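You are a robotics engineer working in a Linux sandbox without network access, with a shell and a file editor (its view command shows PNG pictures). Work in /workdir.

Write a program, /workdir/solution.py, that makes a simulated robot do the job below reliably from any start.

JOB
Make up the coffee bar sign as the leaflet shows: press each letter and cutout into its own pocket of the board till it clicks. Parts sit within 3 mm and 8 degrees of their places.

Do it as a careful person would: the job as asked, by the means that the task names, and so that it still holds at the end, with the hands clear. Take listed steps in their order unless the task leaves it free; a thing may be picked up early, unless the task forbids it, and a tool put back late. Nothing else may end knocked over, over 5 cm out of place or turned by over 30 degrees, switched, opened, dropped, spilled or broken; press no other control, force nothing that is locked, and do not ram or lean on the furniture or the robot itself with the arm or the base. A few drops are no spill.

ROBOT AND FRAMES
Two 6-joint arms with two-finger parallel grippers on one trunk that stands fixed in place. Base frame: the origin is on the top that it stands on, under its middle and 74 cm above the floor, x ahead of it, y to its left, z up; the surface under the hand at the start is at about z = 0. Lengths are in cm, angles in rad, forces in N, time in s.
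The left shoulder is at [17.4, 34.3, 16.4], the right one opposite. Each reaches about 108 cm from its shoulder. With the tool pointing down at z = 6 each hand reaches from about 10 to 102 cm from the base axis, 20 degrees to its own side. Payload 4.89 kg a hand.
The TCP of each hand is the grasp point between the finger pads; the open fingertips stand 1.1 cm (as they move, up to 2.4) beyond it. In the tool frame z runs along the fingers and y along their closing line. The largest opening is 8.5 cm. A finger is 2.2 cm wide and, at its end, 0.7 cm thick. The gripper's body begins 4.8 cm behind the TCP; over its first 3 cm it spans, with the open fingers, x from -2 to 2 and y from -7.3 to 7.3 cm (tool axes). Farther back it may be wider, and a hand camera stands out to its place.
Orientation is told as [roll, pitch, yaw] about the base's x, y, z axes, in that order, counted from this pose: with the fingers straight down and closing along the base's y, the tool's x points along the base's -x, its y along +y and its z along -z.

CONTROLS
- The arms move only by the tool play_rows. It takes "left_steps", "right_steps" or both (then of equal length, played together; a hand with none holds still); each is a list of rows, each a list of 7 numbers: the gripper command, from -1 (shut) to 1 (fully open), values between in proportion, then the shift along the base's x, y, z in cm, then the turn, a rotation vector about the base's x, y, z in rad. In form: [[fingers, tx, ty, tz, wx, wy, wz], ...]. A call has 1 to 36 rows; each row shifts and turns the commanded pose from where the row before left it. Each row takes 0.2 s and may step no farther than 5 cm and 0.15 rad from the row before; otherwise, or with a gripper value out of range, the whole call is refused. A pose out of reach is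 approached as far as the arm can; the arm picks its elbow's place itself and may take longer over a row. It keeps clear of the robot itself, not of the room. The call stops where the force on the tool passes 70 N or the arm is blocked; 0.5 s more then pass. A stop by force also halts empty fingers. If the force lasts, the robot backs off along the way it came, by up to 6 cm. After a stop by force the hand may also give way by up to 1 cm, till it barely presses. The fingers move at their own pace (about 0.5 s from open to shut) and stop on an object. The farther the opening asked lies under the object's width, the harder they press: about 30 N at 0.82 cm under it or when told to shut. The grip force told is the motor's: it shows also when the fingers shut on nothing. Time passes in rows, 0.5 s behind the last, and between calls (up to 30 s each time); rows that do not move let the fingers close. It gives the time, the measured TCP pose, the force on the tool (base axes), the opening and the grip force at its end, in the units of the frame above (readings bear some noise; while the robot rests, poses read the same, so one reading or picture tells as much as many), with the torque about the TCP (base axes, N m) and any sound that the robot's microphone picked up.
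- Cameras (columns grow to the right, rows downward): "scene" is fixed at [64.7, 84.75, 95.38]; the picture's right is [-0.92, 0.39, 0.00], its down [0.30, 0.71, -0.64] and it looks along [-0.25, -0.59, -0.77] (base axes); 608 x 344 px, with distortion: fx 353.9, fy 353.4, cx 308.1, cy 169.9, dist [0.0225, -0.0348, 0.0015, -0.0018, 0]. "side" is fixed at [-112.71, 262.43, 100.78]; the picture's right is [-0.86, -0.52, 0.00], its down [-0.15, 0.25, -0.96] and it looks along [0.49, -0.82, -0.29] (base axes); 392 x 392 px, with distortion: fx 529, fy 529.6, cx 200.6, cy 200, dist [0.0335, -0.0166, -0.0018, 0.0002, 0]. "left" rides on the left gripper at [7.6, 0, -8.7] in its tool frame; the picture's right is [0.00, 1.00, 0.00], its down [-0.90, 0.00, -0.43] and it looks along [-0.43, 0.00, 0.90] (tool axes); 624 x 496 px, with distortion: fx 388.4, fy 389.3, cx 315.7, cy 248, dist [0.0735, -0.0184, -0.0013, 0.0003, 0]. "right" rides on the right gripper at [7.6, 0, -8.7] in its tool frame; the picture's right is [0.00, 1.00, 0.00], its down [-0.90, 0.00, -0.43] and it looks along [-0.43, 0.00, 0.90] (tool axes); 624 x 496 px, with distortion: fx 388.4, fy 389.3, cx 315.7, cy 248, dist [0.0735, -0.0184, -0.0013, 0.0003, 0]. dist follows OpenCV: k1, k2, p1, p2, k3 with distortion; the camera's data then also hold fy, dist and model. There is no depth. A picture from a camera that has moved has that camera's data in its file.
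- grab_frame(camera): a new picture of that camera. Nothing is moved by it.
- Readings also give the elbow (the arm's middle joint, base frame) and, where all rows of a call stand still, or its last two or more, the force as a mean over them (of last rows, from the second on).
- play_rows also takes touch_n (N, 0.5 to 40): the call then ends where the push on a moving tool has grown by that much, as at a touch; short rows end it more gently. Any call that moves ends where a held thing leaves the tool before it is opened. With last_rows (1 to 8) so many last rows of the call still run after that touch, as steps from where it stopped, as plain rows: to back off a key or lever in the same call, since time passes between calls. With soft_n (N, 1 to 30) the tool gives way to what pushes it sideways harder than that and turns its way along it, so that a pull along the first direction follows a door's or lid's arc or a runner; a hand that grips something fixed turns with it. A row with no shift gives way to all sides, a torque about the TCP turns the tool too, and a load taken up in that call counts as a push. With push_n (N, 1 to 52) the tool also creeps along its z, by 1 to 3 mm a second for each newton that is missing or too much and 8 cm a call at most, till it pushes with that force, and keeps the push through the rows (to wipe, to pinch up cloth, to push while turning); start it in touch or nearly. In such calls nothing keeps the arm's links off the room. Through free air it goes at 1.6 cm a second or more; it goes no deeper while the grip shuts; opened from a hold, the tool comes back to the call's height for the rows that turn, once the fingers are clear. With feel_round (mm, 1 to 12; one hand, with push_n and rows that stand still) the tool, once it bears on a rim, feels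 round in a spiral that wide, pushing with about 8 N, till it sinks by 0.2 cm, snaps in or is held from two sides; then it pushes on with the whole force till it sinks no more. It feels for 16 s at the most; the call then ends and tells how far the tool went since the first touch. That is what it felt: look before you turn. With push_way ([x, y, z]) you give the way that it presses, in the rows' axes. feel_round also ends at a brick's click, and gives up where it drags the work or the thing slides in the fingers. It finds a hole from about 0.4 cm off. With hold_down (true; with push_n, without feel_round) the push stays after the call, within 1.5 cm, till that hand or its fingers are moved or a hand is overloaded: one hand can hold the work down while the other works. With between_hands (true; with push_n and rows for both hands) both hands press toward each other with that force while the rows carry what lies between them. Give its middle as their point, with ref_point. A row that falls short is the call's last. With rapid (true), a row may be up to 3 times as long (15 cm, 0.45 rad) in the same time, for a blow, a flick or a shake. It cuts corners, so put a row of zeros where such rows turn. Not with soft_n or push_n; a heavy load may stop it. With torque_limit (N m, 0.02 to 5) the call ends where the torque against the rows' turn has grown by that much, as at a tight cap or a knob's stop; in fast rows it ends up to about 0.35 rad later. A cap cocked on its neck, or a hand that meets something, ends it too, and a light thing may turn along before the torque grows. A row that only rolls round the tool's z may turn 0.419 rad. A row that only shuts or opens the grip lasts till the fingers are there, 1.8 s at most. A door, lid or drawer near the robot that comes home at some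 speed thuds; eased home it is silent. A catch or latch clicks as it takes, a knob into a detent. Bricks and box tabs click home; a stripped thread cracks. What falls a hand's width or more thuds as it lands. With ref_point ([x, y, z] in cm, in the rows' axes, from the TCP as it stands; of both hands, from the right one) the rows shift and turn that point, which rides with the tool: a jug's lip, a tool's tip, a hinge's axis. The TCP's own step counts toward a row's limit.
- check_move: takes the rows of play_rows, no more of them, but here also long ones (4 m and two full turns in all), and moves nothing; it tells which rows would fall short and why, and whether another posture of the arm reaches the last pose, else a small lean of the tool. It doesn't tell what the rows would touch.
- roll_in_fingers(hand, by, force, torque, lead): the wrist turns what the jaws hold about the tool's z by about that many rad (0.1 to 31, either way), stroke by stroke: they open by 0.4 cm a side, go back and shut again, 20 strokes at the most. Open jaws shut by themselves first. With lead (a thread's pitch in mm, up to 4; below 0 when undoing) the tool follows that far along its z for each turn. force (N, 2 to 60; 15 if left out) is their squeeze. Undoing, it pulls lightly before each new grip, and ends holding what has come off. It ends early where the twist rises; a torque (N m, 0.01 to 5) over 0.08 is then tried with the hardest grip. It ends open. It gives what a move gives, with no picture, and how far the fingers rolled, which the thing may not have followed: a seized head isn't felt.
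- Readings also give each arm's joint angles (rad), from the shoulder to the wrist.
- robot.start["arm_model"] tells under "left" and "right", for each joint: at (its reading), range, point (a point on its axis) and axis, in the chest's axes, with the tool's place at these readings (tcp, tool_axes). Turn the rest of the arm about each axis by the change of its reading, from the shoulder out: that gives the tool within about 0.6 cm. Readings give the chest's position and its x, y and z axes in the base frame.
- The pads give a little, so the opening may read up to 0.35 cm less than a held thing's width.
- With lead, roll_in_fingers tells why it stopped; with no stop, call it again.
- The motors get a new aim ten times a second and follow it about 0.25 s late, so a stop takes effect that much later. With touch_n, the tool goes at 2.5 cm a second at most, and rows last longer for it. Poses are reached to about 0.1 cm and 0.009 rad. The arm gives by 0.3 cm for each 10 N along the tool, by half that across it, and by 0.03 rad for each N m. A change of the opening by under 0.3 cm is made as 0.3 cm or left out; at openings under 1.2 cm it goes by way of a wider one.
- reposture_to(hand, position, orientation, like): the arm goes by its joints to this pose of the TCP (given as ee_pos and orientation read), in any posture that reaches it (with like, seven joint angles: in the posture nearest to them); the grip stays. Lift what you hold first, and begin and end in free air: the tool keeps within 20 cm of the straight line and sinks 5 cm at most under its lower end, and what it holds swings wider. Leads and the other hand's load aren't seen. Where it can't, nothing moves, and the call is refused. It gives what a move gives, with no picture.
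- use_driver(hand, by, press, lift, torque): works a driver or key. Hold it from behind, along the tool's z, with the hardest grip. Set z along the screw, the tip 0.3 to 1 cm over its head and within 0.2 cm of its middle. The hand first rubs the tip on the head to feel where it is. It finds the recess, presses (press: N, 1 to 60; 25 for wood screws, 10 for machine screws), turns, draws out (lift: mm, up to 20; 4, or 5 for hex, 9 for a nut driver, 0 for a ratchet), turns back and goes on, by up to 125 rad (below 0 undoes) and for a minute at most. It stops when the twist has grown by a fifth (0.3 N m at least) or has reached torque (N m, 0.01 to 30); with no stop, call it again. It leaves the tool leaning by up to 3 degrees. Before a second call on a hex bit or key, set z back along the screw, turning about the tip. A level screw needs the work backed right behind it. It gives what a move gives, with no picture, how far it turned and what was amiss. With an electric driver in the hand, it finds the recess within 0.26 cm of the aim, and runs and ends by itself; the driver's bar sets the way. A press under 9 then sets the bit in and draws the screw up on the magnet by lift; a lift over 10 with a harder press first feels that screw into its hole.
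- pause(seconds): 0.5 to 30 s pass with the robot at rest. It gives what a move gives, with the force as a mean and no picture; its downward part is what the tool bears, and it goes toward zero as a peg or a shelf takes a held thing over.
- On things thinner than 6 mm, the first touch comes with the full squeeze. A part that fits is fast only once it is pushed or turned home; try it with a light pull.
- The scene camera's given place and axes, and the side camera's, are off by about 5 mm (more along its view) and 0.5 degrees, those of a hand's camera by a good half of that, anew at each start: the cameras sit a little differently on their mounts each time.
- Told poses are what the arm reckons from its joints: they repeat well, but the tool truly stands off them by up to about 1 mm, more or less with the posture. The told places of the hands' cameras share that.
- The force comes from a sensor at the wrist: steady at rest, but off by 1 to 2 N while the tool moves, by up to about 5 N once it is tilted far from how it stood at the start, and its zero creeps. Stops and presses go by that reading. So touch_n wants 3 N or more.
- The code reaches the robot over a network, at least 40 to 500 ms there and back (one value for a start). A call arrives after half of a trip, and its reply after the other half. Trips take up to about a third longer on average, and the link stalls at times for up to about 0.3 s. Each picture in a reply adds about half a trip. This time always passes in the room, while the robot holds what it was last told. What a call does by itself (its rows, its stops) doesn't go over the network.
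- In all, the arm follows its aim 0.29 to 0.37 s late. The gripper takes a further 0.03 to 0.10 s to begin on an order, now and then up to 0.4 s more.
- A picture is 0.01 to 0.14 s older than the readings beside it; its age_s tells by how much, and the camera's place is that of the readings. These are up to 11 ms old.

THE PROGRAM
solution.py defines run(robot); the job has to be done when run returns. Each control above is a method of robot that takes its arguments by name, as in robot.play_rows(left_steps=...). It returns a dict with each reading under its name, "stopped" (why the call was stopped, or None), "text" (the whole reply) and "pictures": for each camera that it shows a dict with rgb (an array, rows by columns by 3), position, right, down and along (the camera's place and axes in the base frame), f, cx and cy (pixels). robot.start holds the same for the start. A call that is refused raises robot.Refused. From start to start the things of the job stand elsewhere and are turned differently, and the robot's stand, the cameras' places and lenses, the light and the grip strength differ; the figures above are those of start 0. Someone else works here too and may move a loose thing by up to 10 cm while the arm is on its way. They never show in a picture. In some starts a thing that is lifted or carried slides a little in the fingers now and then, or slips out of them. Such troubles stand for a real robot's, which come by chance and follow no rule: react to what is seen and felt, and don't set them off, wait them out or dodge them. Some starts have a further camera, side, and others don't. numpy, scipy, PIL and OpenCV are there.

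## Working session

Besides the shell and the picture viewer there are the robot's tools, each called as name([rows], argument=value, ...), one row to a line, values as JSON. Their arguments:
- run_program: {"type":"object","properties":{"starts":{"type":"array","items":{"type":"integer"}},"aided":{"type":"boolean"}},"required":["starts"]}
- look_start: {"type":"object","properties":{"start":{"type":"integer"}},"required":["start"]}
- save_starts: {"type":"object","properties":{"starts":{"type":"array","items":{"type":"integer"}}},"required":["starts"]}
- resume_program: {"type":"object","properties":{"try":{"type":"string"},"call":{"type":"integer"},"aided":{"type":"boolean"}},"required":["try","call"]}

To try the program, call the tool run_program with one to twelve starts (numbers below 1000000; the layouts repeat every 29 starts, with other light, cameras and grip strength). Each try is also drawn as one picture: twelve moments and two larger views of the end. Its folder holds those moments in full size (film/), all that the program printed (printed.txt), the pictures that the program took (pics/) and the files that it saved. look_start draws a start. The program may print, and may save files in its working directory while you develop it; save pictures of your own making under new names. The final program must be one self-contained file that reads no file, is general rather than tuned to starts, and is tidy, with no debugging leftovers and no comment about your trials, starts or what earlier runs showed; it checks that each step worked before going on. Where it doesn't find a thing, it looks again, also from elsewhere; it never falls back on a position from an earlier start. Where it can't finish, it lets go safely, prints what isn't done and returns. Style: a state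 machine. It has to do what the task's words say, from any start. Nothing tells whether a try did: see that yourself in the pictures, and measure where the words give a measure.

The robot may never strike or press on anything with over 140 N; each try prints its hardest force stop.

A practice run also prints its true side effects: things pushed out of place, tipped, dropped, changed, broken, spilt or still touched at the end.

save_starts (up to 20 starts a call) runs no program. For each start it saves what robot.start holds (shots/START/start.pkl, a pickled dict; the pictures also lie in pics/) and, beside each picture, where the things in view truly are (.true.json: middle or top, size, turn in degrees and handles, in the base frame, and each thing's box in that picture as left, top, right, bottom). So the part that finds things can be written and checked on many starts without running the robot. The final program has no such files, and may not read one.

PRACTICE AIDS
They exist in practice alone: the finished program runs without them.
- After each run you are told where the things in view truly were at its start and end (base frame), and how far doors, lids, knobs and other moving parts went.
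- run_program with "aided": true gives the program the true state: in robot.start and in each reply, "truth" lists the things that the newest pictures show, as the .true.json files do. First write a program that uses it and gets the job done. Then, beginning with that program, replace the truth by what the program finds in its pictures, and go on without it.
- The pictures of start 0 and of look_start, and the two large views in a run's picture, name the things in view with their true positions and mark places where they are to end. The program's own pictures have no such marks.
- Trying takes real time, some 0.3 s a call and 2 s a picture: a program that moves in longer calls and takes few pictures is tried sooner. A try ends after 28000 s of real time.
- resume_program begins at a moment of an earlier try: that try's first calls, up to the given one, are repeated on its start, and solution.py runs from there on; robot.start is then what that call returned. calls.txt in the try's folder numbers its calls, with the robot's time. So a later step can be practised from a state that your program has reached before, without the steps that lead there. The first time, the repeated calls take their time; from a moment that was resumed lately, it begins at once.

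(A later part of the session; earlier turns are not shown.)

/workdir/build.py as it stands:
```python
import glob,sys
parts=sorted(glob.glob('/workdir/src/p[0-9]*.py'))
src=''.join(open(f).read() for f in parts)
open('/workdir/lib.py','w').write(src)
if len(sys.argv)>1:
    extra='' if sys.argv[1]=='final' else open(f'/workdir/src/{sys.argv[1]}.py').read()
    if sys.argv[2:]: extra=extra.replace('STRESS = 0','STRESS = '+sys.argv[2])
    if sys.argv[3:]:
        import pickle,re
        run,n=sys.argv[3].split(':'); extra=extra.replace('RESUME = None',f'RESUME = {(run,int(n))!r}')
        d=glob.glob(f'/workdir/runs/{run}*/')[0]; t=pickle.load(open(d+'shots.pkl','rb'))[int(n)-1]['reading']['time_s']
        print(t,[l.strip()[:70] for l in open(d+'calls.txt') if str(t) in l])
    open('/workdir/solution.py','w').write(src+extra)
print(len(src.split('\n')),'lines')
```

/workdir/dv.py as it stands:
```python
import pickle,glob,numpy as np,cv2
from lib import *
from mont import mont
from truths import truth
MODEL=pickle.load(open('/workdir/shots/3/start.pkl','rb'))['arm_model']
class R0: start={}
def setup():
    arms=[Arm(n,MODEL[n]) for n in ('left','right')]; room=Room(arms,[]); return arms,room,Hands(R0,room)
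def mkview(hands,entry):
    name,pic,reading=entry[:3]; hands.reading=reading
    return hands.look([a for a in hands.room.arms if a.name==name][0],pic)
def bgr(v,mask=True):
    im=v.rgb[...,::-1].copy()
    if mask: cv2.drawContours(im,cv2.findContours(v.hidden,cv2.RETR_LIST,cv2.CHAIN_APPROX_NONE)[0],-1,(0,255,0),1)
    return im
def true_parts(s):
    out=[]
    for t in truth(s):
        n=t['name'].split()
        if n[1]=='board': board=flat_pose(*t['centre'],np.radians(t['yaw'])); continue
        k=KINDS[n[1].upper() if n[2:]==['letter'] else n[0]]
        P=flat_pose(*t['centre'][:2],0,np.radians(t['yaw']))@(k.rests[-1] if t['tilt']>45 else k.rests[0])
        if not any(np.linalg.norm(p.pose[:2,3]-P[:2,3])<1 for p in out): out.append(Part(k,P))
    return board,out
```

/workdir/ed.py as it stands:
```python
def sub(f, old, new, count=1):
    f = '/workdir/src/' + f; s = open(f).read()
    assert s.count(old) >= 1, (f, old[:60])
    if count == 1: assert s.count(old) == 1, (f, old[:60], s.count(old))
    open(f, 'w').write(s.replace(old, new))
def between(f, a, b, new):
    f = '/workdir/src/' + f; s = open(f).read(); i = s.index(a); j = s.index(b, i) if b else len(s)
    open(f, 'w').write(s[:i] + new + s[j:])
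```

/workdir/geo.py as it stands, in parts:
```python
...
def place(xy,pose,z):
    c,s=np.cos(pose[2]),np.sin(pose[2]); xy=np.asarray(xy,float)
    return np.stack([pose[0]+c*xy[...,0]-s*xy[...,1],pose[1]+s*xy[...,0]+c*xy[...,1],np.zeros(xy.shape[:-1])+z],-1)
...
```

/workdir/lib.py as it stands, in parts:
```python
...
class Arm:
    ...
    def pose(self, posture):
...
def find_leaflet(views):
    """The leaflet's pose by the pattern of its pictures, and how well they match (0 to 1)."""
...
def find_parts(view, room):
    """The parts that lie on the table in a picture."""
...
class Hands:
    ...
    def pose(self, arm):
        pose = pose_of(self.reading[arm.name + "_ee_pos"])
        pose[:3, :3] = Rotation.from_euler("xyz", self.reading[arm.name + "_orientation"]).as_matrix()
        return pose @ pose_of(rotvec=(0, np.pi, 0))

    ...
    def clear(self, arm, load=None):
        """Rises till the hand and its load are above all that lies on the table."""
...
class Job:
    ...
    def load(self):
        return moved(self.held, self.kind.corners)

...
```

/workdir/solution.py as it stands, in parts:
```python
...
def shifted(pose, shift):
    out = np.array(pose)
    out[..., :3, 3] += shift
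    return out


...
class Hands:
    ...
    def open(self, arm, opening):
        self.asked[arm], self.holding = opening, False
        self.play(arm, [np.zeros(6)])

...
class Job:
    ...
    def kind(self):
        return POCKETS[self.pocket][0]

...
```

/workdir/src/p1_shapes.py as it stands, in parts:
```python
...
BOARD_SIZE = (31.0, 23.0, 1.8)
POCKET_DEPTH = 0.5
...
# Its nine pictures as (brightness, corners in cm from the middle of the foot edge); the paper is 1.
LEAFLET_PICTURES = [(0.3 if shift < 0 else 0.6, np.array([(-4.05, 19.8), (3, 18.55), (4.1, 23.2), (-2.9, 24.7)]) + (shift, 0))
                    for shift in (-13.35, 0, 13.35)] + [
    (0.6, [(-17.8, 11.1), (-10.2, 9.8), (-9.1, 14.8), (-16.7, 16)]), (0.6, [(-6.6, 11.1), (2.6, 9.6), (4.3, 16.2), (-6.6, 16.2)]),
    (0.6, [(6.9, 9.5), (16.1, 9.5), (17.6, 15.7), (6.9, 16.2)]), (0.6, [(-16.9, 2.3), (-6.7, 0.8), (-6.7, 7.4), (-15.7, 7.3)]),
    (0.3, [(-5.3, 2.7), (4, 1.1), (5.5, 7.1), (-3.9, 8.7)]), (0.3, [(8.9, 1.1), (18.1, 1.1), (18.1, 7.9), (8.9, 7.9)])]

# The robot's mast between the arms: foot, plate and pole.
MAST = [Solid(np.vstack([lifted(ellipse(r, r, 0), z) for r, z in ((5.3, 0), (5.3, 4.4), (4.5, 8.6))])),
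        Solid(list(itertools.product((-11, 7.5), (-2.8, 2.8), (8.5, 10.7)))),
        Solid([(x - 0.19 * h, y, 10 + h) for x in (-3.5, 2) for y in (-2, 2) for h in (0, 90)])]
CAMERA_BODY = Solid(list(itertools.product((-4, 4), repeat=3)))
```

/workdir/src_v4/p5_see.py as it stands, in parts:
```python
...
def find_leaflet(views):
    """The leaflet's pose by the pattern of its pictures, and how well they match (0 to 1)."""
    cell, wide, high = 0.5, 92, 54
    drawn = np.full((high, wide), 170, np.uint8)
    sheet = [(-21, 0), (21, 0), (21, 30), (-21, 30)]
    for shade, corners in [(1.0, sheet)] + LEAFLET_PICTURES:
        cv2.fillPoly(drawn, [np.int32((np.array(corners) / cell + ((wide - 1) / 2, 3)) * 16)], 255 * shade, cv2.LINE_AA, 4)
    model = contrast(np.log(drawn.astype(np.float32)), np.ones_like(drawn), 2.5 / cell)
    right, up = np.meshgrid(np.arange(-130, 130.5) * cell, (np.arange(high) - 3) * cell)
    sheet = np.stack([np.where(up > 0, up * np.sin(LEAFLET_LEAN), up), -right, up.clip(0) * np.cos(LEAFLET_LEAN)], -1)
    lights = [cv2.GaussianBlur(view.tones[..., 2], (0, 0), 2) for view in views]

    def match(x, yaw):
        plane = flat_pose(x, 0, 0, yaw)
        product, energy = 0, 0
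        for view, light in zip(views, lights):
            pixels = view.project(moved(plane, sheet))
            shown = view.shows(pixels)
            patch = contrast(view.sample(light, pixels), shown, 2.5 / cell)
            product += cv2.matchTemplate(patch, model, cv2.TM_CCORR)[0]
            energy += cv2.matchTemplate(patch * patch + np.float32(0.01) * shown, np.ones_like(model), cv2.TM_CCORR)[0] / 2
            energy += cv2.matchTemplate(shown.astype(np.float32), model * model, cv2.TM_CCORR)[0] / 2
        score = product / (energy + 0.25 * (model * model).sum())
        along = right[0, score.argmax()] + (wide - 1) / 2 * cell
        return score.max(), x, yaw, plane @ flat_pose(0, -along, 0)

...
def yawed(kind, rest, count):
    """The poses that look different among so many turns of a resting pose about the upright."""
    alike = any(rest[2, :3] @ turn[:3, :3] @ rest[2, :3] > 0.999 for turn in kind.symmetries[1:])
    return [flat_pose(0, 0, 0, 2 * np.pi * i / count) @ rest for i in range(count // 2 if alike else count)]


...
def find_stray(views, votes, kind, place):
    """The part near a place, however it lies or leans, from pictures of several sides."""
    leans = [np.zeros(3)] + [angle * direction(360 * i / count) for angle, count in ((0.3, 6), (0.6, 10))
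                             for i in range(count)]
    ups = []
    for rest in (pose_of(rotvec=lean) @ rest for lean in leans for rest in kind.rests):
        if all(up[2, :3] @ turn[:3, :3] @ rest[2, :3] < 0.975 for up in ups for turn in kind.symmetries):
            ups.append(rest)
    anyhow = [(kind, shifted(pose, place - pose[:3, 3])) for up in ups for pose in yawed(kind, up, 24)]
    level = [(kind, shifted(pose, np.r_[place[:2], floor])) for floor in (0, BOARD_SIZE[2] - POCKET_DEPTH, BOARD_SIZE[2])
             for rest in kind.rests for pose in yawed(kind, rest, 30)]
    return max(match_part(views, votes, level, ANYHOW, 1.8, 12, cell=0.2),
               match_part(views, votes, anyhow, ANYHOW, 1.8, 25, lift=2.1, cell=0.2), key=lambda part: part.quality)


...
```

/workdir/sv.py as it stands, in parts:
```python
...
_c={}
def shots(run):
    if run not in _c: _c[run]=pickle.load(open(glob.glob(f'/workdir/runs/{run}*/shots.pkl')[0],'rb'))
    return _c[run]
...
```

```bash
cd /workdir && cat src/p4_view.py src/p7_scout.py; python build.py final; awk 'length>120{print FILENAME": "FNR": "length}' solution.py; python -m pyflakes solution.py 2>&1 | head
```

```text
# ---------------------------------------------------------------- pictures

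class View:
    """One picture of a hand camera. `mount` corrects the camera's told place; `hidden` marks the
    pixels in which something stands in front of what is looked for."""

    def __init__(self, picture, told, mount):
        self.rgb = picture["rgb"]
        self.height, self.width = self.rgb.shape[:2]
        self.told, self.camera = told, told @ mount
        self.focal = np.array([picture["f"], picture.get("fy", picture["f"])])
        self.centre = np.array([picture["cx"], picture["cy"]])
        self.dist = np.array(picture.get("dist", np.zeros(5)), float)
        self.hidden = np.zeros((self.height, self.width), np.uint8)
        self.tones = None

    @property
    def eye(self):
        return self.camera[:3, 3]

    def scale(self, point):
        """Pixels for each cm."""
        return self.focal[0] / np.linalg.norm(point - self.eye)

    def balance(self, white):
        """Sets `tones`: per pixel the logs of red over green and blue over green, and of the brightness."""
        red, green, blue = cv2.split(np.log(cv2.GaussianBlur(self.rgb / np.float32(white), (0, 0), 0.8) + 10))
        self.tones = cv2.merge([red - green, blue - green, (red + green + blue) / 3])

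    def hide(self, body, pose):
        corners = moved(pose, body.corners)
        share = np.linspace(0, 1, 30 if body.radius > 5 else 1)[:, None, None, None]
        self.cover(self.hidden, (share * corners[:, None] + (1 - share) * corners).reshape(-1, 3))

    def hide_balls(self, balls):
        for ball in balls[np.linalg.norm(balls[:, :3] - self.eye, axis=1) > balls[:, 3] + 4]:
            self.cover(self.hidden, ball[:3] + 1.08 * ball[3] * BALL_POINTS)

    def cover(self, mask, points, value=1):
        """Marks the hull of these points in a mask."""
        local = (points - self.eye) @ self.camera[:3, :3]
        points = points[local[:, 2] > 0.6 * np.hypot(local[:, 0], local[:, 1])]
        if len(points) > 2:
            cv2.fillConvexPoly(mask, cv2.convexHull(np.int32(self.project(points))), value)

    def project(self, points):
        local = (points - self.eye) @ self.camera[:3, :3]
        flat = local[..., :2] / np.maximum(local[..., 2:], 1e-3)
        flat /= np.maximum(np.linalg.norm(flat, axis=-1, keepdims=True) / 1.7, 1)
        x, y = flat[..., 0], flat[..., 1]
        k1, k2, p1, p2, k3 = self.dist
        r = x * x + y * y
        bounded = np.minimum(r, 1.3)
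        radial = 1 + bounded * (k1 + bounded * (k2 + bounded * k3))
        return np.stack([x * radial + 2 * p1 * x * y + p2 * (r + 2 * x * x),
                         y * radial + p1 * (r + 2 * y * y) + 2 * p2 * x * y], -1) * self.focal + self.centre

    def on_level(self, pixels, z):
        """Where the rays through these pixels meet a level plane."""
        matrix = np.vstack([np.c_[np.diag(self.focal), self.centre], (0, 0, 1)])
        flat = cv2.undistortPoints(np.reshape(pixels, (-1, 1, 2)).astype(float), matrix, self.dist)[:, 0]
        rays = np.c_[flat, np.ones(len(flat))] @ self.camera[:3, :3].T
        return self.eye + rays * ((z - self.eye[2]) / np.minimum(rays[:, 2], -1e-3))[:, None]

    def sample(self, image, pixels):
        pixels = pixels.astype(np.float32)
        return cv2.remap(image, pixels[..., 0], pixels[..., 1], cv2.INTER_LINEAR, borderMode=cv2.BORDER_REPLICATE)

    def flattened(self, image, middle, cells, cell):
        """A level patch of the room round a point, with x along its columns, and which of it is in sight."""
        x, y = np.meshgrid(*[(np.arange(n) - (n - 1) / 2) * cell for n in cells])
        pixels = self.project(middle + np.stack([x, y, 0 * x], -1))
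        return self.sample(image, pixels), self.shows(pixels)

    def shows(self, pixels, border=2):
        u, v = np.moveaxis(np.rint(pixels).astype(int), -1, 0)
        inside = (u >= border) & (u < self.width - border) & (v >= border) & (v < self.height - border)
        return inside & (self.hidden[v.clip(0, self.height - 1), u.clip(0, self.width - 1)] == 0)


BALL_POINTS = unit(np.array([d for d in itertools.product((-2, -1, 0, 1, 2), repeat=3) if max(np.abs(d)) == 2]))


# ---------------------------------------------------------------- where to look

class Scout:
    """Keeps track of the patches of the table that still want a look and picks the view that shows most."""

    HIGH = 36.0

    def __init__(self, room):
        self.room = room
        self.cells = np.array([(x, y, 1.0) for x in range(-6, 70, 4) for y in range(-78, 82, 4)])
        self.wanted = np.zeros(len(self.cells))
        self.views = []
        for arm in room.arms:
            postures = np.array([(-arm.side * turn, reach, self.HIGH, pitch, lean, roll)
                                 for turn in np.arange(-1.2, 1.6, 0.3) for reach in (30, 42, 54)
                                 for pitch, lean, roll in [(0.25, 0, 0), (0.75, 0, 0), (0.3, 0.4, 0), (0.7, 0.5, 0),
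                                                           (0.7, -0.4, 0), (0, 0, 1.5), (0, 0, -1.5)]])
            self.views += [(arm, posture, self._in_sight(arm, posture))
                           for posture in postures[arm.in_reach(postures)]]

    def _in_sight(self, arm, posture):
        camera = arm.pose(posture) @ CAMERA_IN_TOOL
        local = moved(inverse(camera), self.cells)
        right, down = (local[:, :2] / np.maximum(local[:, 2:], 1e-3)).T
        seen = (np.abs(right) < 0.72) & (down > -0.56) & (down < np.where(np.abs(right) < 0.17, 0.5, 0.05))
        seen &= self._sharp(camera[:3, 3])
        second = self.room.other(arm)
        links = np.vstack([arm.link_centres(posture)[arm.ROOT], second.link_centres(second.parked)[arm.ROOT]])
        links -= camera[:3, 3]
        along = unit(self.cells - camera[:3, 3]) @ links.T
        missed = (links ** 2).sum(1) - along ** 2 > (np.tile(arm.LINK_RADII[arm.ROOT], 2) + 1.5) ** 2
        return seen & (missed | (along < 0)).all(1)

    def _sharp(self, eye):
        distance = np.linalg.norm(self.cells - eye, axis=1)
        return (distance < 62) & (eye[2] / distance > 0.68)

    def want(self, centre, spread):
        """Starts afresh, with the patches round a place wanted most."""
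        self.wanted = np.exp(-0.5 * (np.linalg.norm(self.cells[:, :2] - centre[:2], axis=1) / spread) ** 2) + 1e-3

    def note(self, view):
        around = self.cells[:, None] + np.array([(2.5, 0, 0), (-2.5, 0, 0), (0, 2.5, 0), (0, -2.5, 0)])
        self.wanted[view.shows(view.project(around)).all(1) & self._sharp(view.eye)] *= 0.03

    def best_views(self, now):
        """(arm, posture) by their worth; `now` holds the arms' postures. Each one handed out counts as used."""
        free = np.zeros(len(self.views), bool)
        for arm in self.room.arms:
            own = np.array([view[0] is arm for view in self.views])
            postures = np.array([view[1] for view in self.views])[own]
            free[own] = self.room.clearance(arm, postures, FULL_OPENING, travelling=True) > 0.5
        worth = []
        for arm, posture, seen in self.views:
            second = self.room.other(arm)
            rows = row_count(now[arm], posture) + row_count(now[second], second.parked)
            worth.append(self.wanted[seen].sum() / (30 + rows))
        for i in np.argsort(worth)[::-1]:
            if free[i]:
                arm, posture, seen = self.views[i]
                self.wanted[seen] *= 0.4
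                yield arm, posture

    def views_of(self, arm, point, distance, start, slant):
        """Postures in which the camera has a point in plain sight, each from as new a side as can be.
        The tool is best tilted by `slant`; the less that is, the more the camera looks from the side."""
        room, second = self.room, self.room.other(arm)
        sight = CAMERA_IN_TOOL[:3, :3] @ unit(np.array([0, -0.15, 1]))
        tool_at_point = pose_of(-CAMERA_IN_TOOL[:3, 3] - distance * sight)
        yaws, tilts = (grid.ravel() for grid in np.meshgrid(np.arange(16) * np.pi / 8, (0, 0.4, -0.3, 0.75)))
        tools = np.array([flat_pose(*point, yaw) @ pose_of(rotvec=(0, np.pi + tilt, 0)) @ tool_at_point
                          for yaw, tilt in zip(yaws, tilts)])
        postures, eyes = arm.posture(tools), (tools @ CAMERA_IN_TOOL)[:, None, :3, 3]
        rays, radii = point + np.linspace(0.35, 0.9, 8)[:, None] * (eyes - point), np.full(8, 1.5)
        links = np.vstack([a.link_centres(a.parked)[:3] for a in (arm, second)])
        free = np.min([room.clearance(arm, postures, FULL_OPENING, travelling=True) - 0.3,
                       ball_gaps(rays, radii, links, np.tile(arm.LINK_RADII[:3], 2))]
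                      + [solid_gaps(body, pose, rays, radii) for body, pose in room.tall_things()], 0) > 0
        novelty = np.full(len(yaws), 2.2)
        while free.any():
            cost = row_count(start, postures) + 50 * np.abs(tilts - slant) - 30 * novelty
            best = np.where(free, cost, np.inf).argmin()
            start, free[best] = postures[best], False
            novelty = np.minimum(novelty, np.arccos(np.cos(yaws - yaws[best])))
            yield start
2230 lines
solution.py: 308: 126
solution.py: 310: 130
solution.py: 311: 127
solution.py: 878: 123
solution.py: 892: 123
solution.py: 1129: 121
python3.13: No module named pyflakes
```

```bash
cd /workdir && python - <<'EOF'
from ed import *
between('p1_shapes.py','LEAFLET_PICTURES = [','# The robot\'s mast','''LEAFLET_PICTURES = [
    (0.3, [(-17.4, 19.8), (-10.35, 18.55), (-9.25, 23.2), (-16.25, 24.7)]),
    (0.6, [(-4.05, 19.8), (3, 18.55), (4.1, 23.2), (-2.9, 24.7)]),
    (0.6, [(9.3, 19.8), (16.35, 18.55), (17.45, 23.2), (10.45, 24.7)]),
    (0.6, [(-17.8, 11.1), (-10.2, 9.8), (-9.1, 14.8), (-16.7, 16)]),
    (0.6, [(-6.6, 11.1), (2.6, 9.6), (4.3, 16.2), (-6.6, 16.2)]),
    (0.6, [(6.9, 9.5), (16.1, 9.5), (17.6, 15.7), (6.9, 16.2)]),
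    (0.6, [(-16.9, 2.3), (-6.7, 0.8), (-6.7, 7.4), (-15.7, 7.3)]),
    (0.3, [(-5.3, 2.7), (4, 1.1), (5.5, 7.1), (-3.9, 8.7)]),
    (0.3, [(8.9, 1.1), (18.1, 1.1), (18.1, 7.9), (8.9, 7.9)])]

''')
sub('p5_see.py','''        cv2.fillPoly(drawn, [np.int32((np.array(corners) / cell + ((wide - 1) / 2, 3)) * 16)], 255 * shade, cv2.LINE_AA, 4)
''','''        corners = np.array(corners) / cell + ((wide - 1) / 2, 3)
        cv2.fillPoly(drawn, [np.int32(corners * 16)], 255 * shade, cv2.LINE_AA, 4)
''')
sub('p5_see.py','''            product += cv2.matchTemplate(patch, model, cv2.TM_CCORR)[0]
            energy += cv2.matchTemplate(patch * patch + np.float32(0.01) * shown, np.ones_like(model), cv2.TM_CCORR)[0] / 2
            energy += cv2.matchTemplate(shown.astype(np.float32), model * model, cv2.TM_CCORR)[0] / 2
''','''            product += slide(patch, model)
            energy += (slide(patch ** 2 + 0.01 * shown, np.ones_like(model)) + slide(shown, model ** 2)) / 2
''')
sub('p5_see.py','''    def match(x, yaw):
''','''    def slide(image, template):
        return cv2.matchTemplate(np.float32(image), template, cv2.TM_CCORR)[0]

    def match(x, yaw):
''')
sub('p5_see.py','''    level = [(kind, shifted(pose, np.r_[place[:2], floor])) for floor in (0, BOARD_SIZE[2] - POCKET_DEPTH, BOARD_SIZE[2])
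             for rest in kind.rests for pose in yawed(kind, rest, 30)]
''','''    floors = (0, BOARD_SIZE[2] - POCKET_DEPTH, BOARD_SIZE[2])
    level = [(kind, shifted(pose, np.r_[place[:2], floor]))
             for floor in floors for rest in kind.rests for pose in yawed(kind, rest, 30)]
''')
EOF
sed -n '/^LEAFLET_PICTURES/,/^MAST/p' src/p1_shapes.py; python build.py final; awk 'length>120{print FILENAME": "FNR": "length}' solution.py
cat > unused.py <<'EOF'
import ast, re, collections
src = open('solution.py').read(); tree = ast.parse(src)
loads = collections.Counter()
for n in ast.walk(tree):
    if isinstance(n, ast.Name) and isinstance(n.ctx, ast.Load): loads[n.id] += 1
    if isinstance(n, ast.Attribute) and isinstance(n.ctx, ast.Load): loads[n.attr] += 1
for n in ast.walk(tree):
    if isinstance(n, (ast.FunctionDef, ast.ClassDef)) and not loads[n.name] and not n.name.startswith('__'): print('def', n.name)
    if isinstance(n, ast.Attribute) and isinstance(n.ctx, ast.Store) and not loads[n.attr]: print('attr', n.attr, n.lineno)
    if isinstance(n, ast.Name) and isinstance(n.ctx, ast.Store) and not loads[n.id] and n.id != '_': print('name', n.id, n.lineno)
    if isinstance(n, (ast.Import, ast.ImportFrom)):
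        for a in n.names:
            if not loads[a.asname or a.name]: print('import', a.name)
    if isinstance(n, ast.FunctionDef):
        used = {m.id for m in ast.walk(n) if isinstance(m, ast.Name) and isinstance(m.ctx, ast.Load)}
        for m in ast.walk(n):
            if isinstance(m, ast.Name) and isinstance(m.ctx, ast.Store) and m.id not in used and m.id != '_': print('local', n.name, m.id, m.lineno)
        for a in n.args.args:
            if a.arg not in used and a.arg != 'self': print('arg', n.name, a.arg)
EOF
python unused.py; ls t_*.py; cat build.py
```

```text
LEAFLET_PICTURES = [
    (0.3, [(-17.4, 19.8), (-10.35, 18.55), (-9.25, 23.2), (-16.25, 24.7)]),
    (0.6, [(-4.05, 19.8), (3, 18.55), (4.1, 23.2), (-2.9, 24.7)]),
    (0.6, [(9.3, 19.8), (16.35, 18.55), (17.45, 23.2), (10.45, 24.7)]),
    (0.6, [(-17.8, 11.1), (-10.2, 9.8), (-9.1, 14.8), (-16.7, 16)]),
    (0.6, [(-6.6, 11.1), (2.6, 9.6), (4.3, 16.2), (-6.6, 16.2)]),
    (0.6, [(6.9, 9.5), (16.1, 9.5), (17.6, 15.7), (6.9, 16.2)]),
    (0.6, [(-16.9, 2.3), (-6.7, 0.8), (-6.7, 7.4), (-15.7, 7.3)]),
    (0.3, [(-5.3, 2.7), (4, 1.1), (5.5, 7.1), (-3.9, 8.7)]),
    (0.3, [(8.9, 1.1), (18.1, 1.1), (18.1, 7.9), (8.9, 7.9)])]

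# The robot's mast between the arms: foot, plate and pole.
MAST = [Solid(np.vstack([lifted(ellipse(r, r, 0), z) for r, z in ((5.3, 0), (5.3, 4.4), (4.5, 8.6))])),
2239 lines
t_b.py
t_bias.py
t_depth.py
t_e.py
t_edge.py
t_edge2.py
t_foot.py
t_foot2.py
t_held.py
t_ins.py
t_kin.py
t_lab.py
t_leaf.py
t_near.py
t_plan.py
t_probe.py
t_probe2.py
t_rest.py
t_ret.py
t_sau.py
t_see.py
t_see2.py
t_self.py
t_self2.py
t_self3.py
t_stray.py
t_tmp.py
t_v2.py
t_vote.py
t_y.py
import glob,sys
parts=sorted(glob.glob('/workdir/src/p[0-9]*.py'))
src=''.join(open(f).read() for f in parts)
open('/workdir/lib.py','w').write(src)
if len(sys.argv)>1:
    extra='' if sys.argv[1]=='final' else open(f'/workdir/src/{sys.argv[1]}.py').read()
    if sys.argv[2:]: extra=extra.replace('STRESS = 0','STRESS = '+sys.argv[2])
    if sys.argv[3:]:
        import pickle,re
        run,n=sys.argv[3].split(':'); extra=extra.replace('RESUME = None',f'RESUME = {(run,int(n))!r}')
        d=glob.glob(f'/workdir/runs/{run}*/')[0]; t=pickle.load(open(d+'shots.pkl','rb'))[int(n)-1]['reading']['time_s']
        print(t,[l.strip()[:70] for l in open(d+'calls.txt') if str(t) in l])
    open('/workdir/solution.py','w').write(src+extra)
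print(len(src.split('\n')),'lines')
```

```bash
cd /workdir && head -c 1200 t_leaf.py; echo ------; head -c 1800 t_see2.py; echo -----; sed -n 1,40p sv.py | cut -c1-200
```

```text
from sv import *
# rectify the leaflet from the best views
best=[]
for run in ['016_start127','016_start126','014_start116','014_start133']:
    S=shots(run); L=S[-1]['leaflet']
    for e in S[:12]:
        try: e,room,hands,arm,v=load(run,e['n'])
        except Exception as x: continue
        right,up=np.meshgrid(np.arange(-22,22,0.04),np.arange(31,-1,-0.04))
        P=moved(L,np.stack([up*np.sin(LEAFLET_LEAN),-right,up*np.cos(LEAFLET_LEAN)],-1))
        px=v.project(P); ins=((px>0)&(px<(v.width,v.height))).all(-1).mean()
        best.append((ins*v.scale(P[400,550]),run,e['n'],v.sample(v.rgb,px)[...,::-1]))
best.sort(key=lambda b:-b[0]); print([b[:3] for b in best[:4]])
cv2.imwrite('v/a.png',best[0][3])
------
from t_see import *
s=int(sys.argv[1]); f=glob.glob(f'runs/*_start{s}/survey.pkl')[0]; log=pickle.load(open(f,'rb'))
arms,room,hands=setup(); board,parts=true_parts(s)
views=[mkview(hands,e) for e in log]
room.board=find_board(views[0],room)
room.leaflet,q=find_leaflet(views)
views=[mkview(hands,e) for e in log]
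ims=[]
for v in views[:6]:
    im=bgr(v)
    for p in find_parts(v,room,colour_labels(v,room)): draw(im,v,p.kind,p.pose,(255,0,255))
    ims.append(im)
cv2.imwrite('v/see.png',np.vstack([np.hstack(ims[:3]),np.hstack(ims[3:6])]))
-----
from dv import *
import sys
_c={}
def shots(run):
    if run not in _c: _c[run]=pickle.load(open(glob.glob(f'/workdir/runs/{run}*/shots.pkl')[0],'rb'))
    return _c[run]
def load(run,n):
    e=shots(run)[n-1]; arms,room,hands=setup(); arm=[a for a in arms if a.name==e['arm']][0]
    room.board,room.leaflet,room.filled,room.fallen=e['board'],e['leaflet'],set(e['filled']),{KINDS[k] for k in e['fallen']}
    room.loose=[Part(KINDS[k],*r) for k,*r in e.get('loose',[])]
    hands.mounts[arm]=e['mount']; hands.whites[arm]=e['white']
    class R: grab_frame=staticmethod(lambda camera: {**e['reading'],'pictures':{camera:{**e['pic'],'rgb':cv2.imdecode(e['pic']['rgb'],1)}}})
    if 'kind' not in e:
        sw={9:10,10:9}; e['pocket']=sw.get(e['pocket'],e['pocket']); e['kind']=1; e['filled']={sw.get(i,i) for i in e['filled']}; room.filled=set(e['filled'])
    hands.robot=R; hands.reading=e['reading']; v=hands.look(arm,e.get('subject',e['part'] if e['state'] in ('take','look_below') else None))
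    return e,room,hands,arm,v
def draw(im,v,kind,pose,col=(255,0,255)):
    top=np.sign(moved(inverse(pose),v.eye)[2])
    for ring in kind.rings:
        for z in (top,-top)[:1+(abs(pose[2,2])<.5)]:
            cv2.polylines(im,[np.int32(v.project(moved(pose,lifted(ring,kind.half*z)))*16)],True,col,1,cv2.LINE_AA,4)
def label(im,t): cv2.putText(im,t,(5,18),0,.6,(0,255,255),2); return im
if __name__=='__main__':
    ims=[]
    for a in sys.argv[1:]:
        if ':' in a: run,a=a.split(':')
        e,room,hands,arm,v=load(run,int(a)); im=bgr(v,False)
        if e['held'] is not None: draw(im,v,POCKETS[e['pocket']][0],hands.pose(arm)@e['held'],(0,255,0))
        else:
            for p in find_parts(v,room): draw(im,v,p.kind,p.pose); print(a,p.kind.name,round(p.quality,2),p.pose[:3,3].round(1),p.pose[2,:3].round(1))
        ims.append(label(im,f"{run[-3:]} #{a} {e['state']}"))
    M=mont(ims,3 if len(ims)!=4 else 2); s=min(1,1500/M.shape[1]); cv2.imwrite('v/see.png',cv2.resize(M,None,fx=s,fy=s,interpolation=cv2.INTER_AREA))
```

```bash
cd /workdir && cat > t_reg.py <<'EOF'
from sv import *
import sv, os
out={}
for d in sorted(glob.glob('runs/03[013]_start*')):
    run=os.path.basename(d); S=shots(run)
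    L=S[-1]['leaflet']; first=[e['n'] for e in S if e['state']=='survey' and e['leaflet'] is None]
    vs=[load(run,n)[4] for n in first[-4:]]; pose,score=find_leaflet(vs); out[run,0]=(pose[:2,3],score)
    for e in S[:40]:
        if e['leaflet'] is not None and e['state'] in ('survey','look_below'):
            _,room,hands,arm,v=load(run,e['n']); out[run,e['n']]=[(p.kind.name,p.pose[:2,3],p.quality) for p in find_parts(v,room)]
    sv._c.clear()
pickle.dump(out,open(sys.argv[1],'wb'))
EOF
export OMP_NUM_THREADS=1 OPENBLAS_NUM_THREADS=1
cat src_v3/p[0-9]*.py > lib.py; python t_reg.py old.pkl & sleep 5; python build.py; python t_reg.py new.pkl; wait
python - <<'EOF'
import pickle, numpy as np
A,B=[pickle.load(open(f,'rb')) for f in ('old.pkl','new.pkl')]
n=0;dq=[]
for k in A:
    if k[1]==0:
        if np.abs(A[k][0]-B[k][0]).max()>.01 or abs(A[k][1]-B[k][1])>.001: print('leaflet',k,A[k],B[k])
        continue
    for X,Y,t in ((A,B,'lost'),(B,A,'new')):
        for name,p,q in X[k]:
            m=[y for y in Y[k] if y[0]==name and np.linalg.norm(y[1]-p)<.3]
            if not m: print(t,k,name,p.round(1),round(q,2))
            elif t=='lost': dq.append(m[0][2]-q)
print(len(dq),np.percentile(dq,[0,5,50,95,100]).round(3))
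EOF
```

```text
2239 lines
785 [0. 0. 0. 0. 0.]
```

```bash
cd /workdir && diff src_v3/p5_see.py src/p5_see.py | head -50; head -5 dv.py; ls -la old.pkl new.pkl
```

```text
162c162,163
<         cv2.fillPoly(drawn, [np.int32((np.array(corners) / cell + ((wide - 1) / 2, 3)) * 16)], 255 * shade, cv2.LINE_AA, 4)
---
>         corners = np.array(corners) / cell + ((wide - 1) / 2, 3)
>         cv2.fillPoly(drawn, [np.int32(corners * 16)], 255 * shade, cv2.LINE_AA, 4)
167a169,171
>     def slide(image, template):
>         return cv2.matchTemplate(np.float32(image), template, cv2.TM_CCORR)[0]
> 
175,177c179,180
<             product += cv2.matchTemplate(patch, model, cv2.TM_CCORR)[0]
<             energy += cv2.matchTemplate(patch * patch + np.float32(0.01) * shown, np.ones_like(model), cv2.TM_CCORR)[0] / 2
<             energy += cv2.matchTemplate(shown.astype(np.float32), model * model, cv2.TM_CCORR)[0] / 2
---
>             product += slide(patch, model)
>             energy += (slide(patch ** 2 + 0.01 * shown, np.ones_like(model)) + slide(shown, model ** 2)) / 2
189a193,201
> def plain_face(view, room):
>     """Marks the pixels that show the board's face, away from its edge and its pockets."""
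>     mask = np.zeros_like(view.hidden)
>     view.cover(mask, moved(room.board, lifted(along_ring(grown(BOARD.rings[0], -0.6), 0.5)[0], BOARD.half)))
>     for rim in POCKET_RIMS:
>         view.cover(mask, moved(room.board, lifted(grown(rim, 0.25), BOARD.half)), 0)
>     return mask
> 
> 
204a217
>     no_wood = np.maximum(off_board, plain_face(view, room))
208c221
<         palest = 0.75 - 0.3 * off_board * (np.linalg.norm(colour) > 0.2)
---
>         palest = 0.75 - 0.3 * no_wood * (np.linalg.norm(colour) > 0.2)
211c224
<                          + off_board * (name in ("face", "wood")))
---
>                          + {"face": off_board, "wood": no_wood}.get(name, 0))
359,360c372,373
<     """Per pixel: 1 where the colour shows and no known part accounts for it, 0 where a known part
<     looks the same or may stand in front, and -1 elsewhere."""
---
>     """Per pixel: 1 where the colour shows and no known part accounts for it, 0 where it is too dark to
>     tell or a known part looks the same or may stand in front, and -1 elsewhere."""
366c379,385
<     return np.float32(np.where(has_colour(colour_labels(view, room), colour), 1, others - 1.0) * (1 - alike))
---
>     votes = np.where(has_colour(colour_labels(view, room), colour), 1, others - 1.0)
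>     light, face = view.tones[..., 2], plain_face(view, room) > alike + others + view.hidden
>     if face.any():
>         light = light - np.median(light[face])
>         pale = np.linalg.norm(COLOURS[colour]) < 0.2
import pickle,glob,numpy as np,cv2
from lib import *
from mont import mont
from truths import truth
MODEL=pickle.load(open('/workdir/shots/3/start.pkl','rb'))['arm_model']
-rw-r--r-- 1 agent agent 58834 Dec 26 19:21 new.pkl
-rw-r--r-- 1 agent agent 58834 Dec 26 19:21 old.pkl
```

```bash
cd /workdir && python build.py dev_log 0.45
```

```text
2239 lines
```

run_program(starts=[216,217,218,219,220,221], aided=true)

```text
start 216: the program ran to its end; ended at 993 s after 576 calls; force stops 0; side effects: none; picture: runs/035_start216/film.png
truly, at the start (base frame, cm): sign board middle [37.0, 12.2, 0.9], turned -91.0 degrees; cream c letter middle [28.1, 40.1, 1.0], turned 33.0 degrees; cream o letter middle [15.7, -7.4, 1.0], turned -176.0 degrees; cream f letter middle [56.9, -28.9, 1.0], turned -164.0 degrees; cream f letter middle [17.7, 31.5, 1.0], turned 165.0 degrees; cream e letter middle [29.5, 60.3, 1.0], turned -176.0 degrees; cream e letter middle [17.9, 21.3, 1.0], turned 166.0 degrees; yellow b letter middle [34.1, -23.0, 1.0], turned 116.0 degrees; yellow a letter middle [20.7, -33.5, 1.0], turned 170.0 degrees; yellow r letter middle [24.5, -19.2, 1.0], turned 94.0 degrees; cup cutout middle [63.2, 34.2, 1.0], turned -98.0 degrees; saucer cutout middle [23.7, 48.5, 0.6], turned 95.0 degrees; steam cutout middle [53.0, -14.6, 1.0], turned -104.0 degrees; steam cutout middle [44.2, -15.6, 1.0], turned 73.0 degrees; steam cutout middle [39.2, 36.4, 1.0], turned -158.0 degrees; bean cutout middle [19.6, 13.3, 1.0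], turned -158.0 degrees
truly, at the end (base frame, cm): sign board middle [37.2, 12.3, 0.9], turned -91.0 degrees; cream c letter middle [44.6, 23.6, 2.3], turned -91.0 degrees; cream o letter middle [44.5, 19.0, 2.3], turned 89.0 degrees; cream f letter middle [44.4, 14.4, 2.3], turned -91.0 degrees; cream f letter middle [44.3, 9.8, 2.3], turned -92.0 degrees; cream e letter middle [44.3, 5.3, 2.3], turned -91.0 degrees; cream e letter middle [44.2, 0.7, 2.3], turned -91.0 degrees; yellow b letter middle [37.0, 23.8, 2.3], turned -91.0 degrees; yellow a letter middle [36.9, 19.2, 2.3], turned -91.0 degrees; yellow r letter middle [36.8, 14.6, 2.3], turned -91.0 degrees; cup cutout middle [31.2, 3.6, 2.3], turned -90.0 degrees; saucer cutout middle [27.9, 4.3, 2.3], turned -91.0 degrees; steam cutout middle [37.0, 4.1, 2.3], turned -91.0 degrees; steam cutout middle [37.1, 6.8, 2.3], turned 89.0 degrees; steam cutout middle [37.0, 1.4, 2.3], turned 88.0 degrees; bean cutout middle [30.1, 22.4, 2.3], turned -92.0 degrees
t=65 #11 C: the part slipped from the fingers
t=170 #23 F: the part slipped from the fingers
t=422 #52 E: the part slipped from the fingers
t=584 #71 A: the part slipped from the fingers
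t=796 #97 cup: the part slipped from the fingers
16 of 16 parts are seated.
robot time 993.2 pictures 124 cpu 78

start 217: the program ran to its end; ended at 1154 s after 665 calls; force stops 0; side effects: none; picture: runs/035_start217/film.png
truly, at the start (base frame, cm): sign board middle [39.1, 7.7, 0.9], turned -83.0 degrees; cream c letter middle [47.7, 42.2, 1.0], turned -30.0 degrees; cream o letter middle [49.8, -18.0, 1.0], turned -117.0 degrees; cream f letter middle [20.3, -34.0, 1.0], turned 171.0 degrees; cream f letter middle [61.7, 35.1, 1.0], turned -11.0 degrees; cream e letter middle [18.1, 11.9, 1.0], turned 146.0 degrees; cream e letter middle [34.5, 57.0, 1.0], turned 172.0 degrees; yellow b letter middle [36.4, -35.9, 1.0], turned -32.0 degrees; yellow a letter middle [20.4, 21.9, 1.0], turned 0.0 degrees; yellow r letter middle [58.8, -19.4, 1.0], turned 115.0 degrees; cup cutout middle [37.6, 41.5, 1.0], turned 135.0 degrees; saucer cutout middle [43.8, 29.2, 0.6], turned 67.0 degrees; steam cutout middle [40.6, -14.4, 1.0], turned -43.0 degrees; steam cutout middle [37.1, -29.1, 1.0], turned -113.0 degrees; steam cutout middle [11.0, 27.2, 1.0], turned 40.0 degrees; bean cutout middle [29.2, 43.8, 1.0], turned -78.0 degrees
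truly, at the end (base frame, cm): sign board middle [39.2, 7.7, 0.9], turned -83.0 degrees; cream c letter middle [45.0, 19.9, 2.3], turned -84.0 degrees; cream o letter middle [45.6, 15.4, 2.3], turned -83.0 degrees; cream f letter middle [46.1, 10.8, 2.3], turned -83.0 degrees; cream f letter middle [46.7, 6.2, 2.3], turned -84.0 degrees; cream e letter middle [47.2, 1.7, 2.3], turned -83.0 degrees; cream e letter middle [47.7, -2.9, 2.3], turned -84.0 degrees; yellow b letter middle [37.5, 19.0, 2.3], turned -83.0 degrees; yellow a letter middle [38.0, 14.5, 2.3], turned -84.0 degrees; yellow r letter middle [38.6, 9.9, 2.3], turned -83.0 degrees; cup cutout middle [34.5, -1.7, 2.3], turned -84.0 degrees; saucer cutout middle [31.2, -1.5, 2.3], turned -83.0 degrees; steam cutout middle [40.5, -3.1, 2.3], turned -83.0 degrees; steam cutout middle [39.9, 2.2, 2.3], turned -83.0 degrees; steam cutout middle [40.2, -0.5, 2.3], turned 97.0 degrees; bean cutout middle [31.5, 10.8, 2.3], turned -83.0 degrees
t=389 #53 R: the part slipped from the fingers
t=542 #71 saucer: the part slipped from the fingers
t=636 #81 saucer: the part did not click
t=824 #99 steam: the part slipped from the fingers
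t=949 #114 steam: the part slipped from the fingers
16 of 16 parts are seated.
robot time 1153.9 pictures 140 cpu 69

start 218: the program ran to its end; ended at 1065 s after 636 calls; force stops 0; side effects: none; picture: runs/035_start218/film.png
truly, at the start (base frame, cm): sign board middle [31.1, 20.5, 0.9], turned -165.0 degrees; cream c letter middle [22.4, 47.4, 1.0], turned 3.0 degrees; cream o letter middle [29.8, -14.0, 1.0], turned -145.0 degrees; cream f letter middle [35.4, -29.6, 1.0], turned -61.0 degrees; cream f letter middle [16.0, 58.2, 1.0], turned -34.0 degrees; cream e letter middle [37.5, 41.8, 1.0], turned 179.0 degrees; cream e letter middle [41.9, 61.2, 1.0], turned 126.0 degrees; yellow b letter middle [44.8, -10.6, 1.0], turned 89.0 degrees; yellow a letter middle [23.7, -4.5, 1.0], turned 47.0 degrees; yellow r letter middle [23.4, -21.6, 1.0], turned -11.0 degrees; cup cutout middle [30.0, 44.9, 1.0], turned 98.0 degrees; saucer cutout middle [40.5, 50.2, 0.6], turned -141.0 degrees; steam cutout middle [12.4, -1.2, 1.0], turned 31.0 degrees; steam cutout middle [42.5, -2.5, 1.0], turned -2.0 degrees; steam cutout middle [43.1, 38.6, 1.0], turned 86.0 degrees; bean cutout middle [43.6, 43.1, 1.0], turned 93.0 degrees
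truly, at the end (base frame, cm): sign board middle [31.3, 20.4, 0.9], turned -164.0 degrees; cream c letter middle [44.3, 16.5, 2.3], turned -164.0 degrees; cream o letter middle [39.8, 15.3, 2.3], turned 16.0 degrees; cream f letter middle [35.4, 14.0, 2.3], turned -165.0 degrees; cream f letter middle [31.0, 12.8, 2.3], turned -164.0 degrees; cream e letter middle [26.5, 11.6, 2.3], turned -164.0 degrees; cream e letter middle [22.1, 10.3, 2.3], turned -165.0 degrees; yellow b letter middle [42.2, 23.8, 2.3], turned -164.0 degrees; yellow a letter middle [37.8, 22.6, 2.3], turned -165.0 degrees; yellow r letter middle [33.4, 21.4, 2.3], turned -164.0 degrees; cup cutout middle [21.2, 23.6, 2.3], turned -163.0 degrees; saucer cutout middle [20.9, 26.9, 2.3], turned -164.0 degrees; steam cutout middle [23.4, 18.2, 2.3], turned 15.0 degrees; steam cutout middle [20.8, 17.4, 2.3], turned -165.0 degrees; steam cutout middle [26.0, 18.9, 2.3], turned -164.0 degrees; bean cutout middle [33.2, 28.5, 2.3], turned 17.0 degrees
t=119 #18 O: the part slipped from the fingers
t=160 #24 O: the part did not click
t=373 #49 E: no hand can bring the part to its pocket
t=514 #70 R: the part slipped from the fingers
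t=727 #95 cup: the part slipped from the fingers
t=780 #103 steam: the part slipped from the fingers
t=988 #129 bean: the part slipped from the fingers
16 of 16 parts are seated.
robot time 1064.5 pictures 140 cpu 77

start 219: the program ran to its end; ended at 2407 s after 1428 calls; force stops 0; side effects: none; picture: runs/035_start219/film.png
truly, at the start (base frame, cm): sign board middle [36.5, 9.0, 0.9], turned -89.0 degrees; cream c letter middle [45.6, 50.3, 1.0], turned 46.0 degrees; cream o letter middle [14.3, -30.7, 1.0], turned -149.0 degrees; cream f letter middle [10.1, 3.7, 1.0], turned 47.0 degrees; cream f letter middle [32.3, 32.1, 1.0], turned -69.0 degrees; cream e letter middle [21.0, 38.6, 1.0], turned 173.0 degrees; cream e letter middle [43.1, 58.3, 1.0], turned 175.0 degrees; yellow b letter middle [30.9, -25.2, 1.0], turned 24.0 degrees; yellow a letter middle [30.2, -12.4, 1.0], turned 108.0 degrees; yellow r letter middle [13.9, -22.1, 1.0], turned 148.0 degrees; cup cutout middle [43.6, 40.8, 1.0], turned 180.0 degrees; saucer cutout middle [40.5, 30.2, 0.6], turned -175.0 degrees; steam cutout middle [46.4, -10.7, 1.0], turned -95.0 degrees; steam cutout middle [45.3, -20.1, 1.0], turned 31.0 degrees; steam cutout middle [20.9, 18.7, 1.0], turned -44.0 degrees; bean cutout middle [22.5, 28.7, 1.0], turned 127.0 degrees
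truly, at the end (base frame, cm): sign board middle [36.6, 9.0, 0.9], turned -88.0 degrees; cream c letter middle [43.5, 20.7, 2.3], turned -90.0 degrees; cream o letter middle [43.6, 16.1, 2.3], turned 91.0 degrees; cream f letter middle [43.9, 6.9, 2.3], turned -88.0 degrees; cream f letter middle [43.8, 11.5, 2.3], turned -88.0 degrees; cream e letter middle [44.2, -2.3, 2.3], turned -89.0 degrees; cream e letter middle [44.0, 2.3, 2.3], turned -89.0 degrees; yellow b letter middle [35.9, 20.5, 2.3], turned -88.0 degrees; yellow a letter middle [36.0, 15.9, 2.3], turned -89.0 degrees; yellow r letter middle [36.2, 11.3, 2.3], turned -89.0 degrees; cup cutout middle [31.1, 0.1, 2.3], turned -89.0 degrees; saucer cutout middle [27.8, 0.6, 2.3], turned -88.0 degrees; steam cutout middle [36.8, 3.5, 2.3], turned -89.0 degrees; steam cutout middle [36.9, -1.9, 2.3], turned 92.0 degrees; steam cutout middle [36.9, 0.8, 2.3], turned -88.0 degrees; bean cutout middle [29.2, 12.8, 2.3], turned 92.0 degrees
t=60 #10 C: the part slipped from the fingers
t=208 #29 F: the part slipped from the fingers
t=254 #34 F: the part did not click
t=349 #44 F: the part slipped from the fingers
t=539 #67 B: the part slipped from the fingers
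t=639 #72 B: the part did not go into its pocket
t=749 #76 B: the part did not go into its pocket
t=824 #77 B: the part did not go into its pocket
t=967 #84 B: the part did not go into its pocket
t=1051 #85 B: the part did not go into its pocket
t=1154 #89 B: the part did not go into its pocket
t=1239 #90 B: the part did not go into its pocket
t=1351 #94 B: the part did not go into its pocket
t=1430 #95 B: the part did not go into its pocket
t=1564 #112 A: the part slipped from the fingers
t=1626 #123 A: the part slipped from the fingers
t=1670 #129 A: the part did not click
t=1717 #132 A: the part slipped from the fingers
t=2006 #167 cup: the part slipped from the fingers
t=2206 #188 steam: the part slipped from the fingers
t=2297 #200 bean: the part slipped from the fingers
16 of 16 parts are seated.
robot time 2406.5 pictures 215 cpu 146

start 220: the program ran to its end; ended at 1353 s after 670 calls; force stops 0; side effects: none; picture: runs/035_start220/film.png
truly, at the start (base frame, cm): sign board middle [18.5, -0.6, 0.9], turned 92.0 degrees; cream c letter middle [37.1, 26.6, 1.0], turned -117.0 degrees; cream o letter middle [2.0, -27.7, 1.0], turned -155.0 degrees; cream f letter middle [57.7, -24.7, 1.0], turned -146.0 degrees; cream f letter middle [39.6, 19.3, 1.0], turned 120.0 degrees; cream e letter middle [36.9, 5.4, 1.0], turned 101.0 degrees; cream e letter middle [1.5, 14.1, 1.0], turned 34.0 degrees; yellow b letter middle [25.8, -22.7, 1.0], turned 121.0 degrees; yellow a letter middle [48.5, -51.7, 1.0], turned 84.0 degrees; yellow r letter middle [20.5, -34.7, 1.0], turned 173.0 degrees; cup cutout middle [26.1, 41.1, 1.0], turned 26.0 degrees; saucer cutout middle [19.3, 23.0, 0.6], turned -21.0 degrees; steam cutout middle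 [42.2, -46.6, 1.0], turned -91.0 degrees; steam cutout middle [26.2, -49.1, 1.0], turned 66.0 degrees; steam cutout middle [34.2, -2.9, 1.0], turned -42.0 degrees; bean cutout middle [8.8, 29.0, 1.0], turned 32.0 degrees
truly, at the end (base frame, cm): sign board middle [18.5, -0.5, 0.9], turned 92.0 degrees; cream c letter middle [11.7, -12.3, 2.3], turned 93.0 degrees; cream o letter middle [11.5, -7.7, 2.3], turned -87.0 degrees; cream f letter middle [11.4, -3.1, 2.3], turned 92.0 degrees; cream f letter middle [11.2, 1.5, 2.3], turned 92.0 degrees; cream e letter middle [11.0, 6.1, 2.3], turned 91.0 degrees; cream e letter middle [10.8, 10.7, 2.3], turned 92.0 degrees; yellow b letter middle [19.3, -12.0, 2.3], turned 92.0 degrees; yellow a letter middle [19.1, -7.4, 2.3], turned 92.0 degrees; yellow r letter middle [19.0, -2.8, 2.3], turned 92.0 degrees; cup cutout middle [23.9, 8.5, 2.3], turned 92.0 degrees; saucer cutout middle [27.2, 8.1, 2.3], turned 92.0 degrees; steam cutout middle [18.0, 10.4, 2.3], turned -88.0 degrees; steam cutout middle [18.1, 7.7, 2.3], turned 92.0 degrees; steam cutout middle [18.2, 5.0, 2.3], turned -87.0 degrees; bean cutout middle [25.9, -4.2, 2.3], turned 92.0 degrees
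t=103 #16 C: the part slipped from the fingers
t=260 #34 F: the part slipped from the fingers
t=492 #58 E: the part slipped from the fingers
t=794 #88 saucer: the part slipped from the fingers
t=934 #104 steam: the part slipped from the fingers
t=1152 #126 bean: the part slipped from the fingers
t=1253 #137 bean: the part slipped from the fingers
16 of 16 parts are seated.
robot time 1352.9 pictures 148 cpu 76

start 221: the program ran to its end; ended at 1696 s after 1069 calls; force stops 0; side effects: none; picture: runs/035_start221/film.png
truly, at the start (base frame, cm): sign board middle [28.8, 5.4, 0.9], turned 174.0 degrees; cream c letter middle [51.6, 37.5, 1.0], turned -103.0 degrees; cream o letter middle [18.3, -29.4, 1.0], turned 176.0 degrees; cream f letter middle [21.3, -13.1, 1.0], turned 170.0 degrees; cream f letter middle [8.1, 29.1, 1.0], turned -88.0 degrees; cream e letter middle [49.9, 14.7, 1.0], turned 165.0 degrees; cream e letter middle [50.5, 47.1, 1.0], turned 129.0 degrees; yellow b letter middle [52.1, -9.7, 1.0], turned 24.0 degrees; yellow a letter middle [31.4, -35.7, 1.0], turned 103.0 degrees; yellow r letter middle [40.2, -29.4, 1.0], turned -124.0 degrees; cup cutout middle [30.4, 48.7, 1.0], turned -118.0 degrees; saucer cutout middle [56.2, 27.5, 0.6], turned 156.0 degrees; steam cutout middle [50.1, -25.4, 1.0], turned 159.0 degrees; steam cutout middle [28.5, -12.0, 1.0], turned -129.0 degrees; steam cutout middle [36.8, 33.8, 1.0], turned 129.0 degrees; bean cutout middle [41.8, 28.7, 1.0], turned -96.0 degrees
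truly, at the end (base frame, cm): sign board middle [28.9, 5.3, 0.9], turned 175.0 degrees; cream c letter middle [39.6, -3.0, 2.3], turned 175.0 degrees; cream o letter middle [35.1, -2.6, 2.3], turned 175.0 degrees; cream f letter middle [30.5, -2.1, 2.3], turned 174.0 degrees; cream f letter middle [25.9, -1.7, 2.3], turned 174.0 degrees; cream e letter middle [21.3, -1.3, 2.3], turned 174.0 degrees; cream e letter middle [16.7, -0.8, 2.3], turned 175.0 degrees; yellow b letter middle [40.4, 4.6, 2.3], turned 174.0 degrees; yellow a letter middle [35.8, 5.0, 2.3], turned 174.0 degrees; yellow r letter middle [31.2, 5.4, 2.3], turned 174.0 degrees; cup cutout middle [20.7, 11.9, 2.3], turned 174.0 degrees; saucer cutout middle [21.6, 15.1, 2.3], turned 174.0 degrees; steam cutout middle [18.0, 6.3, 2.3], turned -5.0 degrees; steam cutout middle [23.4, 5.8, 2.3], turned 175.0 degrees; steam cutout middle [20.7, 6.0, 2.3], turned -6.0 degrees; bean cutout middle [33.5, 12.1, 2.3], turned 176.0 degrees
t=66 #11 C: the part slipped from the fingers
t=208 #31 F: the part slipped from the fingers
t=355 #49 F: the part slipped from the fingers
t=455 #61 E: the part slipped from the fingers
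t=581 #77 B: the part slipped from the fingers
t=782 #102 saucer: the part did not click
t=843 #108 saucer: the part slipped from the fingers
t=909 #117 saucer: the part did not click
t=1087 #133 cup: the part slipped from the fingers
t=1107 #137 cup: the part slipped from the fingers
t=1234 #154 steam: the part slipped from the fingers
t=1274 #159 steam: the part slipped from the fingers
t=1292 #163 steam: the part slipped from the fingers
t=1307 #167 steam: the part slipped from the fingers
t=1456 #188 steam: the part slipped from the fingers
t=1619 #213 bean: the part slipped from the fingers
16 of 16 parts are seated.
robot time 1695.5 pictures 224 cpu 148
```

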